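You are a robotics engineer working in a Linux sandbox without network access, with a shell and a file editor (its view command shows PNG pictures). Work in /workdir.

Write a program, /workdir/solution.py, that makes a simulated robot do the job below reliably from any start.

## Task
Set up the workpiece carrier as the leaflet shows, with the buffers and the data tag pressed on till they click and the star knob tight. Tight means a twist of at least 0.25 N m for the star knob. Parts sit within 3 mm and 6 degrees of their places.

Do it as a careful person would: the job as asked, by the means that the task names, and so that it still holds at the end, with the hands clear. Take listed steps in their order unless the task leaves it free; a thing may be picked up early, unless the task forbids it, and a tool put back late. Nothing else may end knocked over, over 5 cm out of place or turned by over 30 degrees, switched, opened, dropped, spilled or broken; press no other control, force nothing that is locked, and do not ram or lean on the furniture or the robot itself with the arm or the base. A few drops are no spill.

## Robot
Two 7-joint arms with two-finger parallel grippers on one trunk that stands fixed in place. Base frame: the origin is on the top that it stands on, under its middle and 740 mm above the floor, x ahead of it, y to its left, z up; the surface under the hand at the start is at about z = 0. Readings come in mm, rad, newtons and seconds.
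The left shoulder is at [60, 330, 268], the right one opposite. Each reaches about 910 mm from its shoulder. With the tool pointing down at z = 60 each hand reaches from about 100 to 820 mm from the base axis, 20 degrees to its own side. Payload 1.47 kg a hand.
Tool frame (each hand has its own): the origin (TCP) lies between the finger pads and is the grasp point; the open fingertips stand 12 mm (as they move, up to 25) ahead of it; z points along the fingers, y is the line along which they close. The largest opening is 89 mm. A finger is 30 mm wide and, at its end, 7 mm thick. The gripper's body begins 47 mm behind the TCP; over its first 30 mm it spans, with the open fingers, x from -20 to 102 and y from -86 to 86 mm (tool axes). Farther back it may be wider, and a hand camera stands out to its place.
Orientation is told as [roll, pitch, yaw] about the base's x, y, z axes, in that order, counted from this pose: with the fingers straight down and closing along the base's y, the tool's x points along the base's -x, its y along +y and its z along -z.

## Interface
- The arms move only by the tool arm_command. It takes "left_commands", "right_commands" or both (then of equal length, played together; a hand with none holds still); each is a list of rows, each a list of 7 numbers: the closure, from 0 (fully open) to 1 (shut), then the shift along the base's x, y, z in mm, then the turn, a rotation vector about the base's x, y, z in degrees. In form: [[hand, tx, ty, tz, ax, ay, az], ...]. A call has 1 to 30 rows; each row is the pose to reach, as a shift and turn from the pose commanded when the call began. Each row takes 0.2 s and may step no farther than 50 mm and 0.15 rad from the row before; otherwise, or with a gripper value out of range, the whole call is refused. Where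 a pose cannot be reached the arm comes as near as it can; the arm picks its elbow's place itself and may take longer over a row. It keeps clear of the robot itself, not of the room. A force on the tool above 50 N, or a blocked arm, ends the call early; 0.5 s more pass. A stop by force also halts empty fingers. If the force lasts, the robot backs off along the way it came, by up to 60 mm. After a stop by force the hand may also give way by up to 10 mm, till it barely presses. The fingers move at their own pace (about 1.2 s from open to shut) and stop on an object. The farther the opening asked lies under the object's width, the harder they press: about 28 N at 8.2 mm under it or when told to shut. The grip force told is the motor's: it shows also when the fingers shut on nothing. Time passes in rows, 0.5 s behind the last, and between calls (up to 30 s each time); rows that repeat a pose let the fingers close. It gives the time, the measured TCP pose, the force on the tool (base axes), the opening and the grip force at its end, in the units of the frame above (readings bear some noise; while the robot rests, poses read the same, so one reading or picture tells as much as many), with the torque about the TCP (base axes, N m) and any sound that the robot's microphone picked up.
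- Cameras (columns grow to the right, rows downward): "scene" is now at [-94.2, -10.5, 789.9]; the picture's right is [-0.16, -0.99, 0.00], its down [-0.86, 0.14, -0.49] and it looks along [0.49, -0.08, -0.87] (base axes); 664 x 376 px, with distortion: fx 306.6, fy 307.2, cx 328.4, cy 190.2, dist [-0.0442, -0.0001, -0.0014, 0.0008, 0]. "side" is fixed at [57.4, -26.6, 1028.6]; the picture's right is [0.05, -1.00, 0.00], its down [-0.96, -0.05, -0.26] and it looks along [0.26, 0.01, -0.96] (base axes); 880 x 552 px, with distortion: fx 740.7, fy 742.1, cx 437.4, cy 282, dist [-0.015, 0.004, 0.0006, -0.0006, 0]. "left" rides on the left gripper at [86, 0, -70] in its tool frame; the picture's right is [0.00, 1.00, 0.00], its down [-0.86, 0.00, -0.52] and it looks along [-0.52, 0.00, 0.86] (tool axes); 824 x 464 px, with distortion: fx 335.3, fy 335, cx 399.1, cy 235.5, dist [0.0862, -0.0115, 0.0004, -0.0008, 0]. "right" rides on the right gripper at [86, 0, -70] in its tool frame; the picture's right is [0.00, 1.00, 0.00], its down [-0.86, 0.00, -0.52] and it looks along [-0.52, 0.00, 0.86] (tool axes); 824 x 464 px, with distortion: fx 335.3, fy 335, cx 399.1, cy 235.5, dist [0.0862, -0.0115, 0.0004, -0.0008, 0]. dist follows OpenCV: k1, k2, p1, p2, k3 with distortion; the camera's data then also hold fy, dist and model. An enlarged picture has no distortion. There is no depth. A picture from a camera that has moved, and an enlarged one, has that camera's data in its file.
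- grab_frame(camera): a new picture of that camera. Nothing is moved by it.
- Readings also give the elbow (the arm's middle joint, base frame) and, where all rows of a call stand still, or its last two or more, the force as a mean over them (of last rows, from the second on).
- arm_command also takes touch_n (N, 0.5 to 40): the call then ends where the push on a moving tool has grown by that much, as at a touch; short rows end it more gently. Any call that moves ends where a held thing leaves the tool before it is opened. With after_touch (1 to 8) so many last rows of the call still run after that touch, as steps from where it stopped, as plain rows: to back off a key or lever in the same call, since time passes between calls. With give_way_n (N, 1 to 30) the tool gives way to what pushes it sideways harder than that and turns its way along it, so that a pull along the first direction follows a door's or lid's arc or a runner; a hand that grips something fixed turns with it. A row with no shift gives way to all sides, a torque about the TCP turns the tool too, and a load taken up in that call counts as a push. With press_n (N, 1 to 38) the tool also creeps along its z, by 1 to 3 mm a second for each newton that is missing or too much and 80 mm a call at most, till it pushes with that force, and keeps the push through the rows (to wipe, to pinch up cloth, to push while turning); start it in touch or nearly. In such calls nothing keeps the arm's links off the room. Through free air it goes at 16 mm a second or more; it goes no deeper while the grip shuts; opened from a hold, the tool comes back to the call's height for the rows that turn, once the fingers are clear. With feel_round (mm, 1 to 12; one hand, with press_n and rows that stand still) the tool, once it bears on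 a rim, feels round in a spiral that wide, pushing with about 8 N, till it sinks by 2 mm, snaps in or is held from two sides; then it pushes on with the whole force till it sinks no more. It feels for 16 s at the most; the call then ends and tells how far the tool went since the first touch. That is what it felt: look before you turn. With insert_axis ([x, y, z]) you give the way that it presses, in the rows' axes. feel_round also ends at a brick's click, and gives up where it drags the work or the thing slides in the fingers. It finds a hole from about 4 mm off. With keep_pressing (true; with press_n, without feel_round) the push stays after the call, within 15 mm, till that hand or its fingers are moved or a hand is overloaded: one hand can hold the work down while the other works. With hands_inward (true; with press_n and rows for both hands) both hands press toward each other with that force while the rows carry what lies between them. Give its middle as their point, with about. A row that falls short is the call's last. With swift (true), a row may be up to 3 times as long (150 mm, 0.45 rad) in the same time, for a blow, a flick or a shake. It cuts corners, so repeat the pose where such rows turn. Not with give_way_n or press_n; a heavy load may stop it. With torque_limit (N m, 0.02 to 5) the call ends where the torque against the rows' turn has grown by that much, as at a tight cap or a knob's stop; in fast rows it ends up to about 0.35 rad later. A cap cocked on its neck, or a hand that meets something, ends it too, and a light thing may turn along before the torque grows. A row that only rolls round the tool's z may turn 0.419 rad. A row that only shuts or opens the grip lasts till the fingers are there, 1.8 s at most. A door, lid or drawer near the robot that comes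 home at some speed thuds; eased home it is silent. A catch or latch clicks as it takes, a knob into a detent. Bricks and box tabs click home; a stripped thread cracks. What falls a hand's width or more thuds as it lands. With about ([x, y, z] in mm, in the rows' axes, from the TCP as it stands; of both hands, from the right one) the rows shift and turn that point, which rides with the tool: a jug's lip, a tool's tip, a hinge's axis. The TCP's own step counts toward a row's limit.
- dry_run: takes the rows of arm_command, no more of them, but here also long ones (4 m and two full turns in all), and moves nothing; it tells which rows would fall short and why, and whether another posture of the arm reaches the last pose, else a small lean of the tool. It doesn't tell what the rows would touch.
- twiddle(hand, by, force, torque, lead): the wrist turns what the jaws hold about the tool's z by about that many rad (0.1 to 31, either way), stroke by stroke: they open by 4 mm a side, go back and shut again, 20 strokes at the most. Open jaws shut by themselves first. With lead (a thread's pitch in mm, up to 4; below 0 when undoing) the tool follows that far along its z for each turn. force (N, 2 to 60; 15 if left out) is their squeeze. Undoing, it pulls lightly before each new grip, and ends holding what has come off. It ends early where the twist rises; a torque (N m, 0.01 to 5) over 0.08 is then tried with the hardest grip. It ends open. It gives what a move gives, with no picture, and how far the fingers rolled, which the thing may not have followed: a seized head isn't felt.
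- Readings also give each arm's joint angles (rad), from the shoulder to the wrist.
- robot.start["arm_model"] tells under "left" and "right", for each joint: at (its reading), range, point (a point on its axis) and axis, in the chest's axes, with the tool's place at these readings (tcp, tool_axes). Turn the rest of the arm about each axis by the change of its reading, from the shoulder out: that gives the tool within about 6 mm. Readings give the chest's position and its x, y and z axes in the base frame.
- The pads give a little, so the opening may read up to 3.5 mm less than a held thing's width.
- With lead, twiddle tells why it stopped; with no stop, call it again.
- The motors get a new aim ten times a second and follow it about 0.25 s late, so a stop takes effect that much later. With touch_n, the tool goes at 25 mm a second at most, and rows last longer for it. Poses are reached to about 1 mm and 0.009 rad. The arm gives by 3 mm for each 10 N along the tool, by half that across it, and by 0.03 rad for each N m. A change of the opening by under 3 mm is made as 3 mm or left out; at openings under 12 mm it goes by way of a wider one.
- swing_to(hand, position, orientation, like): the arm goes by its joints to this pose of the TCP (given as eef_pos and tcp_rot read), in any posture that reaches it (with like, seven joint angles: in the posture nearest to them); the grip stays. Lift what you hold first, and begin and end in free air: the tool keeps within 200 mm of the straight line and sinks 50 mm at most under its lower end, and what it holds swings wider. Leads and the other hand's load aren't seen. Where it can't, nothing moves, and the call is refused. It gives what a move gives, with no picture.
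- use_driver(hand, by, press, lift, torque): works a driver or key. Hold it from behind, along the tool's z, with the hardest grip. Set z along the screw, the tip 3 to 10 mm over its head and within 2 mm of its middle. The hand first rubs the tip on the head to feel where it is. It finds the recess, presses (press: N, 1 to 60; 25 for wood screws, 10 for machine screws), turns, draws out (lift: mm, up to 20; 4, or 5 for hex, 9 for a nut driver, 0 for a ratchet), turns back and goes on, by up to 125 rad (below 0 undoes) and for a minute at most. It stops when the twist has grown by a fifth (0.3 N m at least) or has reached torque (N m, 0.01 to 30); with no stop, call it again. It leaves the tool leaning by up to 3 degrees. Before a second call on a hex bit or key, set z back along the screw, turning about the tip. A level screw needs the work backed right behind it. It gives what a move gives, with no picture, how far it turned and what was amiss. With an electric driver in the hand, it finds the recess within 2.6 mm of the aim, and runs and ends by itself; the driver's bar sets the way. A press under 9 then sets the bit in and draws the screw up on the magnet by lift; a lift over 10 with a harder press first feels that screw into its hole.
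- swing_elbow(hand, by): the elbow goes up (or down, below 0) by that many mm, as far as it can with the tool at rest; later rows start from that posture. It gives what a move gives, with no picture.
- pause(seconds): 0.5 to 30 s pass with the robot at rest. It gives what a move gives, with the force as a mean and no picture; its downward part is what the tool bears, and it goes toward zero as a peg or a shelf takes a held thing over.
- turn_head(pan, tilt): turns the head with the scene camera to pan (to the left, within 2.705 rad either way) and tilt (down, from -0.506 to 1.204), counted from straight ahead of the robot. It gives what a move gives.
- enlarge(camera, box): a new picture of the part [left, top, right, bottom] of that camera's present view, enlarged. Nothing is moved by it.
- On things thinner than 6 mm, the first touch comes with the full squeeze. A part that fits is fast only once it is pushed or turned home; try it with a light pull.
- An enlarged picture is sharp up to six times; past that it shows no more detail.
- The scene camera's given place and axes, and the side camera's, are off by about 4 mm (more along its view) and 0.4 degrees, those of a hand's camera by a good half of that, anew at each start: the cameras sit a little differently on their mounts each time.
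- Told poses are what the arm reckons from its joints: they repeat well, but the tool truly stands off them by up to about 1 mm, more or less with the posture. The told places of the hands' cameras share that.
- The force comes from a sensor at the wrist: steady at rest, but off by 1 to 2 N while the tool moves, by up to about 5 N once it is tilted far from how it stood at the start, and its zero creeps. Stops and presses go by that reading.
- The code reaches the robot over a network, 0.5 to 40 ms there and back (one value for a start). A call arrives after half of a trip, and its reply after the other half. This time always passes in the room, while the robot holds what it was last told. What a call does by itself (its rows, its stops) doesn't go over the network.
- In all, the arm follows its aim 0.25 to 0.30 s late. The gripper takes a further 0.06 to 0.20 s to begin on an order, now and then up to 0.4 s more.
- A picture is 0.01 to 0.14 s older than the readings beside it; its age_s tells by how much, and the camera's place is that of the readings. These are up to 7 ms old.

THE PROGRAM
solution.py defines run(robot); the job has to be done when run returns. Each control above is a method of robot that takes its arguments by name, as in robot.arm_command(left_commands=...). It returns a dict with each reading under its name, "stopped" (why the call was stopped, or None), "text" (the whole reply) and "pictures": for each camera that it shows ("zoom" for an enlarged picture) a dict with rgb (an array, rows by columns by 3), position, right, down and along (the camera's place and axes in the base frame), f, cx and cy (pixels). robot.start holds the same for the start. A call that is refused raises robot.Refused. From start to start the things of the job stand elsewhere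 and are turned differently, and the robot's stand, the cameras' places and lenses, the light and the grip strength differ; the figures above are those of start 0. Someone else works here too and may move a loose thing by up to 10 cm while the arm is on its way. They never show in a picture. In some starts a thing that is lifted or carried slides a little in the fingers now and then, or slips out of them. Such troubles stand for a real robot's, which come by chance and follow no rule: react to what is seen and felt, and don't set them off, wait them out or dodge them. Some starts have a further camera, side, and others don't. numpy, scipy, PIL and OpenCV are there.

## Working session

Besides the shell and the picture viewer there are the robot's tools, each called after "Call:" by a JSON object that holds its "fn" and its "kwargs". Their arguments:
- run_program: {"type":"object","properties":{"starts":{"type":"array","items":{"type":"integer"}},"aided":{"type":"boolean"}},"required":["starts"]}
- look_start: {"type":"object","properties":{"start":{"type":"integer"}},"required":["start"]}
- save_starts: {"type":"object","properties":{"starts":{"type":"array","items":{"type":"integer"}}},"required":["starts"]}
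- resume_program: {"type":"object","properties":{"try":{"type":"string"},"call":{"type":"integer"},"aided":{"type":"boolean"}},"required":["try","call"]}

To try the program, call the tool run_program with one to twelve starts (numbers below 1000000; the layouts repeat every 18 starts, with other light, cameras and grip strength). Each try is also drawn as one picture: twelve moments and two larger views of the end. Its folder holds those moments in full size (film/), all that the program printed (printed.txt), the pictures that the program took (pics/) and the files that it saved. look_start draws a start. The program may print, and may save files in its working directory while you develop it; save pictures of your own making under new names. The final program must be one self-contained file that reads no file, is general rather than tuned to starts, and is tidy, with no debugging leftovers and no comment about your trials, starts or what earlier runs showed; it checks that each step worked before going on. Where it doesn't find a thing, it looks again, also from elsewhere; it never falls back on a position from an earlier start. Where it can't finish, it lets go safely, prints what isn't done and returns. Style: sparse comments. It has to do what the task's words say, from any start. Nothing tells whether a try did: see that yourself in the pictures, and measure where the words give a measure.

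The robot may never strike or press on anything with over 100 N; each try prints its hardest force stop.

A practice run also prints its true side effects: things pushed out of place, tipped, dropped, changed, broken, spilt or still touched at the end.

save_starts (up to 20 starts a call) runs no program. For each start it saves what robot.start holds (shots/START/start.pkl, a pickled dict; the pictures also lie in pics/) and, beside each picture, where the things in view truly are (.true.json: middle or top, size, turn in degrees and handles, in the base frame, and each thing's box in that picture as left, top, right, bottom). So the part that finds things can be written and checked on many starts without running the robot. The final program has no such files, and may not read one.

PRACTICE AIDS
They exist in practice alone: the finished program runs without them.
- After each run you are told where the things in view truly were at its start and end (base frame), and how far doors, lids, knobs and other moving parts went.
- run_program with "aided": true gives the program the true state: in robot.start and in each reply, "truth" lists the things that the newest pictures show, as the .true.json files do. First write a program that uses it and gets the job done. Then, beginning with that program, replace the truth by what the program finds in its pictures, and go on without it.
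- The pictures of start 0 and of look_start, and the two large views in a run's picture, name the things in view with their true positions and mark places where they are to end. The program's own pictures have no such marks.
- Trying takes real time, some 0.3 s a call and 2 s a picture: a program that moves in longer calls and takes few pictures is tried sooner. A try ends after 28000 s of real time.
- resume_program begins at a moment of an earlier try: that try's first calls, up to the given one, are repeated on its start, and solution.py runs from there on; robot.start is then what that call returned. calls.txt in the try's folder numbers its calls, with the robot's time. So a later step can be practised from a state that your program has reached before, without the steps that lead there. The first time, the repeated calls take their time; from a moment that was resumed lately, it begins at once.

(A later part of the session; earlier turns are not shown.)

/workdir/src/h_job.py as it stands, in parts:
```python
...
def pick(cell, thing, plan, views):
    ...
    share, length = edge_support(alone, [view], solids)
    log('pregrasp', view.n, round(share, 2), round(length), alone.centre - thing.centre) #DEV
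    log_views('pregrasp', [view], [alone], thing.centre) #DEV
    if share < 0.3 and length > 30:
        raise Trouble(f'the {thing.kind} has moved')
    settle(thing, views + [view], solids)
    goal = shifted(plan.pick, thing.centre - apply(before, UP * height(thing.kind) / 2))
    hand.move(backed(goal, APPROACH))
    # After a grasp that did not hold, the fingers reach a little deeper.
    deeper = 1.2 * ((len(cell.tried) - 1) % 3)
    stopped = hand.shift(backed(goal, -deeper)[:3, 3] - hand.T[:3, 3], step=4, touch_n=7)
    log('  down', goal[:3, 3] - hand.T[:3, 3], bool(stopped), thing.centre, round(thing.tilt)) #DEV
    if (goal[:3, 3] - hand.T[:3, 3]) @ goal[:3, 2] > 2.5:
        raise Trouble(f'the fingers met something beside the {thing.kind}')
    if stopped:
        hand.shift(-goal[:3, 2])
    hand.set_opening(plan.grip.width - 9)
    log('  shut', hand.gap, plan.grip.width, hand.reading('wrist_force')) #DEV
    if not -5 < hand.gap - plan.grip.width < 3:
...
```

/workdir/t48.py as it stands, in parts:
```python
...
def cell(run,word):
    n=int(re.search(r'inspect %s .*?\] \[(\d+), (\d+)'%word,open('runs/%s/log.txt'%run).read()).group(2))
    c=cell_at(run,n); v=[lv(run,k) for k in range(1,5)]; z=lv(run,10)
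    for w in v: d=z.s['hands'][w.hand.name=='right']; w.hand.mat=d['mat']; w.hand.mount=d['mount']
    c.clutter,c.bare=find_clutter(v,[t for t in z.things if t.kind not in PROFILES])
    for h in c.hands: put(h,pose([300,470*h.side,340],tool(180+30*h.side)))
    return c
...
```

Call:
{"fn": "run_program", "kwargs": {"starts": [221,216,220,226]}}

```text
start 221: the program ran to its end; ended at 807 s after 409 calls; force stops 0; side effects: none; picture: runs/050_start221/film.png
truly, at the start (base frame, mm): carrier plate middle [247.0, 69.0, 39.0], turned -89.0 degrees; brass bush middle [161.0, -103.0, 12.0], turned 85.0 degrees; thin locating pin middle [197.0, -185.0, 32.0], turned -86.0 degrees; brass bush middle [259.0, -271.0, 22.0], turned -86.0 degrees; thick locating pin middle [221.0, -64.0, 27.0], turned 125.0 degrees; nest plate middle [325.0, -206.0, 38.0], turned -86.0 degrees; thick washer middle [203.0, 332.0, 16.0], turned -95.0 degrees; corner buffer middle [356.0, 388.0, 22.0], turned -45.0 degrees; corner buffer middle [287.0, 253.0, 22.0], turned 53.0 degrees; corner buffer middle [267.0, 371.0, 22.0], turned 85.0 degrees; corner buffer middle [379.0, 239.0, 17.0], turned 3.0 degrees; star knob middle [218.0, 221.0, 14.0], turned -20.0 degrees; data tag middle [220.0, 417.0, 19.0], turned 58.0 degrees; leaflet middle [524.0, 143.0, 133.0], turned -91.0 degrees; blue t-shirt middle [472.0, 626.0, 46.0], its own corners (two of the hem, then the upper outer ends) [[373.0, 669.0, 2.0], [405.0, 650.0, 1.0], [375.0, 586.0, 31.0], [375.0, 601.0, 4.0]], the middle of its top edge [530.0, 604.0, 79.0], 13% lying open; orange wiper middle [252.0, 607.0, 19.0], its own corners [[153.0, 586.0, 26.0], [165.0, 663.0, 1.0], [351.0, 706.0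, 1.0], [223.0, 562.0, 10.0]], 28% lying open
truly, at the end (base frame, mm): carrier plate middle [247.0, 68.0, 39.0], turned -89.0 degrees; brass bush middle [247.0, 33.0, 17.0], turned -165.0 degrees; thin locating pin middle [246.0, 105.0, 37.0], turned -29.0 degrees; brass bush middle [246.0, 105.0, 18.0], turned -2.0 degrees; thick locating pin middle [247.0, 33.0, 37.0], turned 131.0 degrees; nest plate middle [246.0, 69.0, 49.0], turned -90.0 degrees; thick washer middle [247.0, 68.0, 61.0], turned -59.0 degrees; corner buffer middle [310.0, 153.0, 30.0], turned -96.0 degrees; corner buffer middle [182.0, 152.0, 30.0], turned 12.0 degrees; corner buffer middle [312.0, -15.0, 30.0], turned -82.0 degrees; corner buffer middle [184.0, -16.0, 30.0], turned -165.0 degrees; star knob middle [247.0, 68.0, 79.0], turned -80.0 degrees; data tag middle [190.0, 68.0, 27.0], turned 38.0 degrees; orange wiper middle [252.0, 607.0, 19.0], its own corners [[153.0, 586.0, 26.0], [165.0, 663.0, 1.0], [351.0, 706.0, 1.0], [223.0, 562.0, 10.0]], 28% lying open; buffer board middle [263.0, 327.0, 9.0], turned -95.0 degrees; blue t-shirt middle [472.0, 626.0, 46.0], its own corners (two of the hem, then the upper outer ends) [[373.0, 669.0, 2.0], [405.0, 650.0, 1.0], [375.0, 586.0, 31.0], [375.0, 601.0, 4.0]], the middle of its top edge [530.0, 604.0, 79.0], 13% lying open

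start 216: the program ran to its end; ended at 811 s after 418 calls; force stops 1, the hardest at 50 N; side effects: none; picture: runs/050_start216/film.png
truly, at the start (base frame, mm): carrier plate middle [361.0, -41.0, 39.0], turned -159.0 degrees; brass bush middle [365.0, -225.0, 22.0], turned -90.0 degrees; thin locating pin middle [247.0, -249.0, 27.0], turned -136.0 degrees; brass bush middle [365.0, -345.0, 22.0], turned -90.0 degrees; thick locating pin middle [266.0, -128.0, 11.0], turned 1.0 degrees; nest plate middle [435.0, -285.0, 38.0], turned -90.0 degrees; thick washer middle [310.0, 220.0, 16.0], turned -90.0 degrees; corner buffer middle [369.0, 301.0, 22.0], turned -126.0 degrees; corner buffer middle [445.0, 110.0, 17.0], turned 106.0 degrees; corner buffer middle [295.0, 313.0, 22.0], turned 112.0 degrees; corner buffer middle [259.0, 112.0, 17.0], turned -34.0 degrees; star knob middle [461.0, 177.0, 26.0], turned -86.0 degrees; data tag middle [368.0, 130.0, 19.0], turned -127.0 degrees; leaflet middle [617.0, -94.0, 133.0], turned -89.0 degrees; buffer board middle [370.0, 220.0, 9.0], turned -90.0 degrees; pin board middle [370.0, -285.0, 15.0], turned -90.0 degrees
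truly, at the end (base frame, mm): carrier plate middle [361.0, -40.0, 39.0], turned -159.0 degrees; brass bush middle [396.0, -28.0, 18.0], turned -82.0 degrees; thin locating pin middle [396.0, -28.0, 37.0], turned 123.0 degrees; brass bush middle [328.0, -53.0, 17.0], turned -44.0 degrees; thick locating pin middle [328.0, -53.0, 37.0], turned 115.0 degrees; nest plate middle [362.0, -40.0, 49.0], turned -160.0 degrees; thick washer middle [362.0, -40.0, 61.0], turned -173.0 degrees; corner buffer middle [463.0, -71.0, 30.0], turned -173.0 degrees; corner buffer middle [418.0, 49.0, 30.0], turned 97.0 degrees; corner buffer middle [305.0, -130.0, 30.0], turned 32.0 degrees; corner buffer middle [260.0, -10.0, 30.0], turned -14.0 degrees; star knob middle [361.0, -40.0, 79.0], turned -175.0 degrees; data tag middle [341.0, 13.0, 27.0], turned -137.0 degrees; orange wiper middle [352.0, 507.0, 19.0], its own corners [[253.0, 486.0, 26.0], [265.0, 563.0, 1.0], [451.0, 606.0, 1.0], [323.0, 463.0, 10.0]], 28% lying open; pin board middle [370.0, -285.0, 15.0], turned -90.0 degrees; blue t-shirt middle [571.0, 526.0, 46.0], its own corners (two of the hem, then the upper outer ends) [[473.0, 569.0, 2.0], [505.0, 551.0, 1.0], [474.0, 486.0, 31.0], [475.0, 501.0, 4.0]], the middle of its top edge [630.0, 505.0, 79.0], 13% lying open

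start 220: the program ran to its end; ended at 1128 s after 582 calls; force stops 0; side effects: none; picture: runs/050_start220/film.png
truly, at the start (base frame, mm): carrier plate middle [276.0, 15.0, 39.0], turned -94.0 degrees; brass bush middle [253.0, -99.0, 18.0], turned 170.0 degrees; thin locating pin middle [483.0, -280.0, 11.0], turned -64.0 degrees; brass bush middle [238.0, -388.0, 12.0], turned 50.0 degrees; thick locating pin middle [143.0, -228.0, 11.0], turned 87.0 degrees; nest plate middle [385.0, -235.0, 38.0], turned -90.0 degrees; thick washer middle [355.0, 171.0, 14.0], turned 116.0 degrees; corner buffer middle [373.0, 363.0, 22.0], turned 95.0 degrees; corner buffer middle [445.0, 209.0, 16.0], turned 107.0 degrees; corner buffer middle [310.0, 281.0, 22.0], turned -99.0 degrees; corner buffer middle [409.0, 302.0, 22.0], turned -76.0 degrees; star knob middle [239.0, 206.0, 26.0], turned 104.0 degrees; data tag middle [260.0, 330.0, 19.0], turned 90.0 degrees; leaflet middle [571.0, -58.0, 133.0], turned -91.0 degrees; pin board middle [320.0, -235.0, 15.0], turned -90.0 degrees; buffer board middle [320.0, 270.0, 9.0], turned -90.0 degrees
truly, at the end (base frame, mm): carrier plate middle [276.0, 15.0, 39.0], turned -94.0 degrees; brass bush middle [278.0, 51.0, 18.0], turned 177.0 degrees; thin locating pin middle [278.0, 51.0, 37.0], turned -70.0 degrees; brass bush middle [274.0, -21.0, 17.0], turned 148.0 degrees; thick locating pin middle [274.0, -21.0, 37.0], turned 88.0 degrees; nest plate middle [276.0, 15.0, 49.0], turned -94.0 degrees; thick washer middle [276.0, 16.0, 61.0], turned -48.0 degrees; corner buffer middle [334.0, -73.0, 30.0], turned 26.0 degrees; corner buffer middle [207.0, -64.0, 30.0], turned -1.0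 degrees; corner buffer middle [218.0, 103.0, 30.0], turned -153.0 degrees; corner buffer middle [346.0, 94.0, 30.0], turned -64.0 degrees; star knob middle [276.0, 15.0, 79.0], turned 55.0 degrees; data tag middle [219.0, 19.0, 27.0], turned 122.0 degrees; orange wiper middle [302.0, 557.0, 19.0], its own corners [[203.0, 536.0, 26.0], [215.0, 613.0, 1.0], [401.0, 656.0, 1.0], [273.0, 513.0, 10.0]], 28% lying open; blue t-shirt middle [521.0, 576.0, 46.0], its own corners (two of the hem, then the upper outer ends) [[423.0, 619.0, 2.0], [455.0, 601.0, 1.0], [424.0, 536.0, 31.0], [425.0, 551.0, 4.0]], the middle of its top edge [580.0, 555.0, 79.0], 13% lying open; buffer board middle [320.0, 270.0, 9.0], turned -90.0 degrees

start 226: the program ran to its end; ended at 1117 s after 718 calls; force stops 0; side effects: none; picture: runs/050_start226/film.png
truly, at the start (base frame, mm): carrier plate middle [296.0, 7.0, 39.0], turned 98.0 degrees; brass bush middle [395.0, -111.0, 12.0], turned 110.0 degrees; thin locating pin middle [208.0, -205.0, 32.0], turned -90.0 degrees; brass bush middle [265.0, -295.0, 22.0], turned -90.0 degrees; thick locating pin middle [160.0, -349.0, 27.0], turned 120.0 degrees; nest plate middle [335.0, -235.0, 38.0], turned -90.0 degrees; thick washer middle [395.0, 311.0, 10.0], turned 87.0 degrees; corner buffer middle [391.0, 177.0, 18.0], turned -91.0 degrees; corner buffer middle [392.0, 236.0, 17.0], turned 83.0 degrees; corner buffer middle [352.0, 376.0, 17.0], turned -41.0 degrees; corner buffer middle [295.0, 249.0, 22.0], turned 154.0 degrees; star knob middle [241.0, 154.0, 15.0], turned 118.0 degrees; data tag middle [249.0, 317.0, 19.0], turned -33.0 degrees; leaflet middle [536.0, 34.0, 133.0], turned -90.0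 degrees; blue t-shirt middle [472.0, 576.0, 46.0], its own corners (two of the hem, then the upper outer ends) [[373.0, 619.0, 2.0], [405.0, 600.0, 1.0], [375.0, 536.0, 31.0], [375.0, 551.0, 4.0]], the middle of its top edge [530.0, 554.0, 79.0], 13% lying open; buffer board middle [270.0, 270.0, 9.0], turned -90.0 degrees
truly, at the end (base frame, mm): carrier plate middle [296.0, 7.0, 39.0], turned 98.0 degrees; brass bush middle [290.0, 43.0, 17.0], turned -175.0 degrees; thin locating pin middle [301.0, -28.0, 37.0], turned 45.0 degrees; brass bush middle [301.0, -29.0, 18.0], turned -16.0 degrees; thick locating pin middle [290.0, 43.0, 37.0], turned -44.0 degrees; nest plate middle [296.0, 7.0, 49.0], turned 98.0 degrees; thick washer middle [295.0, 7.0, 61.0], turned 143.0 degrees; corner buffer middle [371.0, -67.0, 30.0], turned 144.0 degrees; corner buffer middle [347.0, 100.0, 30.0], turned 0.0 degrees; corner buffer middle [244.0, -85.0, 30.0], turned -54.0 degrees; corner buffer middle [220.0, 81.0, 30.0], turned 93.0 degrees; star knob middle [296.0, 7.0, 79.0], turned -28.0 degrees; data tag middle [352.0, 15.0, 27.0], turned 33.0 degrees; orange wiper middle [252.0, 557.0, 19.0], its own corners [[153.0, 536.0, 26.0], [165.0, 613.0, 1.0], [351.0, 656.0, 1.0], [223.0, 512.0, 10.0]], 28% lying open; blue t-shirt middle [472.0, 576.0, 46.0], its own corners (two of the hem, then the upper outer ends) [[373.0, 619.0, 2.0], [405.0, 600.0, 1.0], [375.0, 536.0, 31.0], [375.0, 551.0, 4.0]], the middle of its top edge [530.0, 554.0, 79.0], 13% lying open; buffer board middle [270.0, 267.0, 9.0], turned -91.0 degrees
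there is no way to carry the bush; looking again
```

```bash
cd /workdir && grep -B1 "passed its limit" runs/050_start216/trace.txt | sed -E 's/ +/ /g' | cut -c1-330; echo; grep -B8 -A6 "TROUBLE" runs/050_start226/log.txt | sed -E 's/ +/ /g' | cut -c1-190; echo; for n in 216 220 221 226; do grep -E "  shut" runs/050_start$n/log.txt | sed -E 's/[][]/ /g' | awk '{printf "%s/%s:%s ", $3,$4,$7} END{print ""}'; done
```

```text
 141.7 arm_com l 1 {'touch_n': 15} [ 305.2 -130.3 78.7] F [-0.3 0.3 0.1] gap 0.0 q [ 0.6 0.4 0.5 2. -0.3 0.8 -0.3] 
 147.0 arm_com l 27 {'touch_n': 33} [ 306. -131.3 64.7] F [0.2 0. 0.2] gap 0.0 q [ 0.6 0.5 0.5 2. -0.3 0.8 -0.3] heard: snap / stops so far: 1, the hardest at 50 N / stopped in row 24 (left hand): the force on the tool passed its limit at 50 N (the readings are from after the stop); the commanded pose is now the measured one

 550.6 plan right 2.87 b 0 w 27.6 10 final [ 0. -0. -1.] [291. 43. 47.] [ 0. 0. -1.]
 550.6 plan right 2.89 b 0 w 27.6 10 final [ 0. -0. -1.] [291. 43. 47.] [ 0. 0. -1.]
 557.5 pregrasp 58 0.85 236 [-0.18 0.05 0.68]
 562.0 down [-0.12 -0.41 2.16] False [ 428.58 -417.81 12.28] 0
 563.2 shut 28.1 27.6 [-0.6 -0.8 0.7]
 566.0 elbow right [ 304. -169. 323.] [ 111. -342. 561.] [ 304. -169. 323.]
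 572.5 elbow right [ 203. -222. 506.] [ -64. -257. 529.] [ 169. -234. 528.]
 572.5 unflip right [ 1.03 0.58 -2.13 1.94 -2.66 -1.55 2.47]
 572.5 TROUBLE there is no way to carry the bush
 581.9 elbow right [ 306. -167. 309.] [ 111. -342. 561.] [ 306. -167. 309.]
 586.0 set down [0.1 0.4 0. ] True [ 0.1 -0.7 0.9]
 592.5 elbow right [ 302. -174. 344.] [ 55. -328. 566.] [ 303. -175. 343.]
 595.4 elbow right [ 205. -220. 504.] [ -64. -258. 529.] [ 172. -231. 526.]
 602.0 unflip right [-0.5 -0.68 -0.02 2.31 -0.01 1.52 0.01]
 633.9 things leaflet 441,35,132 t0 s0; nest 334,-234,38 t0 s91; carrier 295,7,10 t0 s86; board B 269,-234,12 t0 s86; board A 268,269,5 t0 s63; knob 240,153,15 t56 s120; bush 428,-417,10 t1 

34.9/38:3.9 35.3/38:0.5 35.3/38:0.8 34.9/38:0.8 29.5/29.8:0. 27.4/27.6:0.4 28.1/27.6:1.5 11.9/11.8:-0.2 11.5/11.7:0.4 15.5/15.7:0.1 47.9/48:0. 31.3/31.4:0.2 40.7/38.5:0.3 
35.2/38:0.4 34.7/38:0.4 35.2/38:0.7 35.2/38:0.6 29.6/29.8:0.6 17.9/17.7:0.1 27.2/27.6:0.2 28.0/27.6:0.2 17.9/17.7:0.1 27.2/27.6:0.1 28.0/27.6:0.5 12.0/11.7:0.1 12.0/11.8:0.3 22.1/21.8:0.2 16.0/15.7:1.7 48.0/48:0.6 32.0/31.4:1. 40.8/38.5:0.4 
35.6/38:1.8 35.6/38:0.5 35.2/38:2.7 35.2/38:0.5 29.6/29.8:0.6 27.2/27.6:4.4 27.2/27.6:0.4 12.0/11.8:3.4 15.6/15.7:0.9 48.0/48:0.4 30.8/31.4:0.9 40.8/38.5:0.8 
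35.5/38:3.4 35.5/38:0.2 34.3/38:0.1 35.2/38:0.4 29.6/29.8:0.1 28.1/27.6:0.8 27.2/27.6:0.3 27.2/27.6:0.9 28.1/27.6:0.7 28.1/27.6:1.1 12.1/11.8:0. 16.0/15.7:0.5 47.9/48:0.6 31.3/31.4:5.5 40.8/38.5:0.6 40.8/38.5:0.5 
```

```bash
cd /workdir && . ./env.sh && python3 - <<'EOF'
p='src/h_job.py'
s=open(p).read()
old="""    # After a grasp that did not hold, the fingers reach a little deeper.
    deeper = 1.2 * ((len(cell.tried) - 1) % 3)
"""
new="""    # The fingers reach a little deeper than planned, and to another depth after a grasp that did not hold.
    deeper = 1.2 * (len(cell.tried) % 3)
"""
assert s.count(old)==1
open(p,'w').write(s.replace(old,new))
EOF
./build.sh final && wc -l solution.py && awk 'length>120' solution.py | wc -l && grep -c -E "#DEV|[^.]log\(|log_|open\(|pickle|truth|imwrite" solution.py; diff v/solution_048.py solution.py; cp -r src v/src_051 && cp solution.py v/solution_051.py
```

```text
2143 solution.py
0
0
1839c1839,1841
<     stopped = hand.shift(goal[:3, 3] - hand.T[:3, 3], step=4, touch_n=7)
---
>     # The fingers reach a little deeper than planned, and to another depth after a grasp that did not hold.
>     deeper = 1.2 * (len(cell.tried) % 3)
>     stopped = hand.shift(backed(goal, -deeper)[:3, 3] - hand.T[:3, 3], step=4, touch_n=7)
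```

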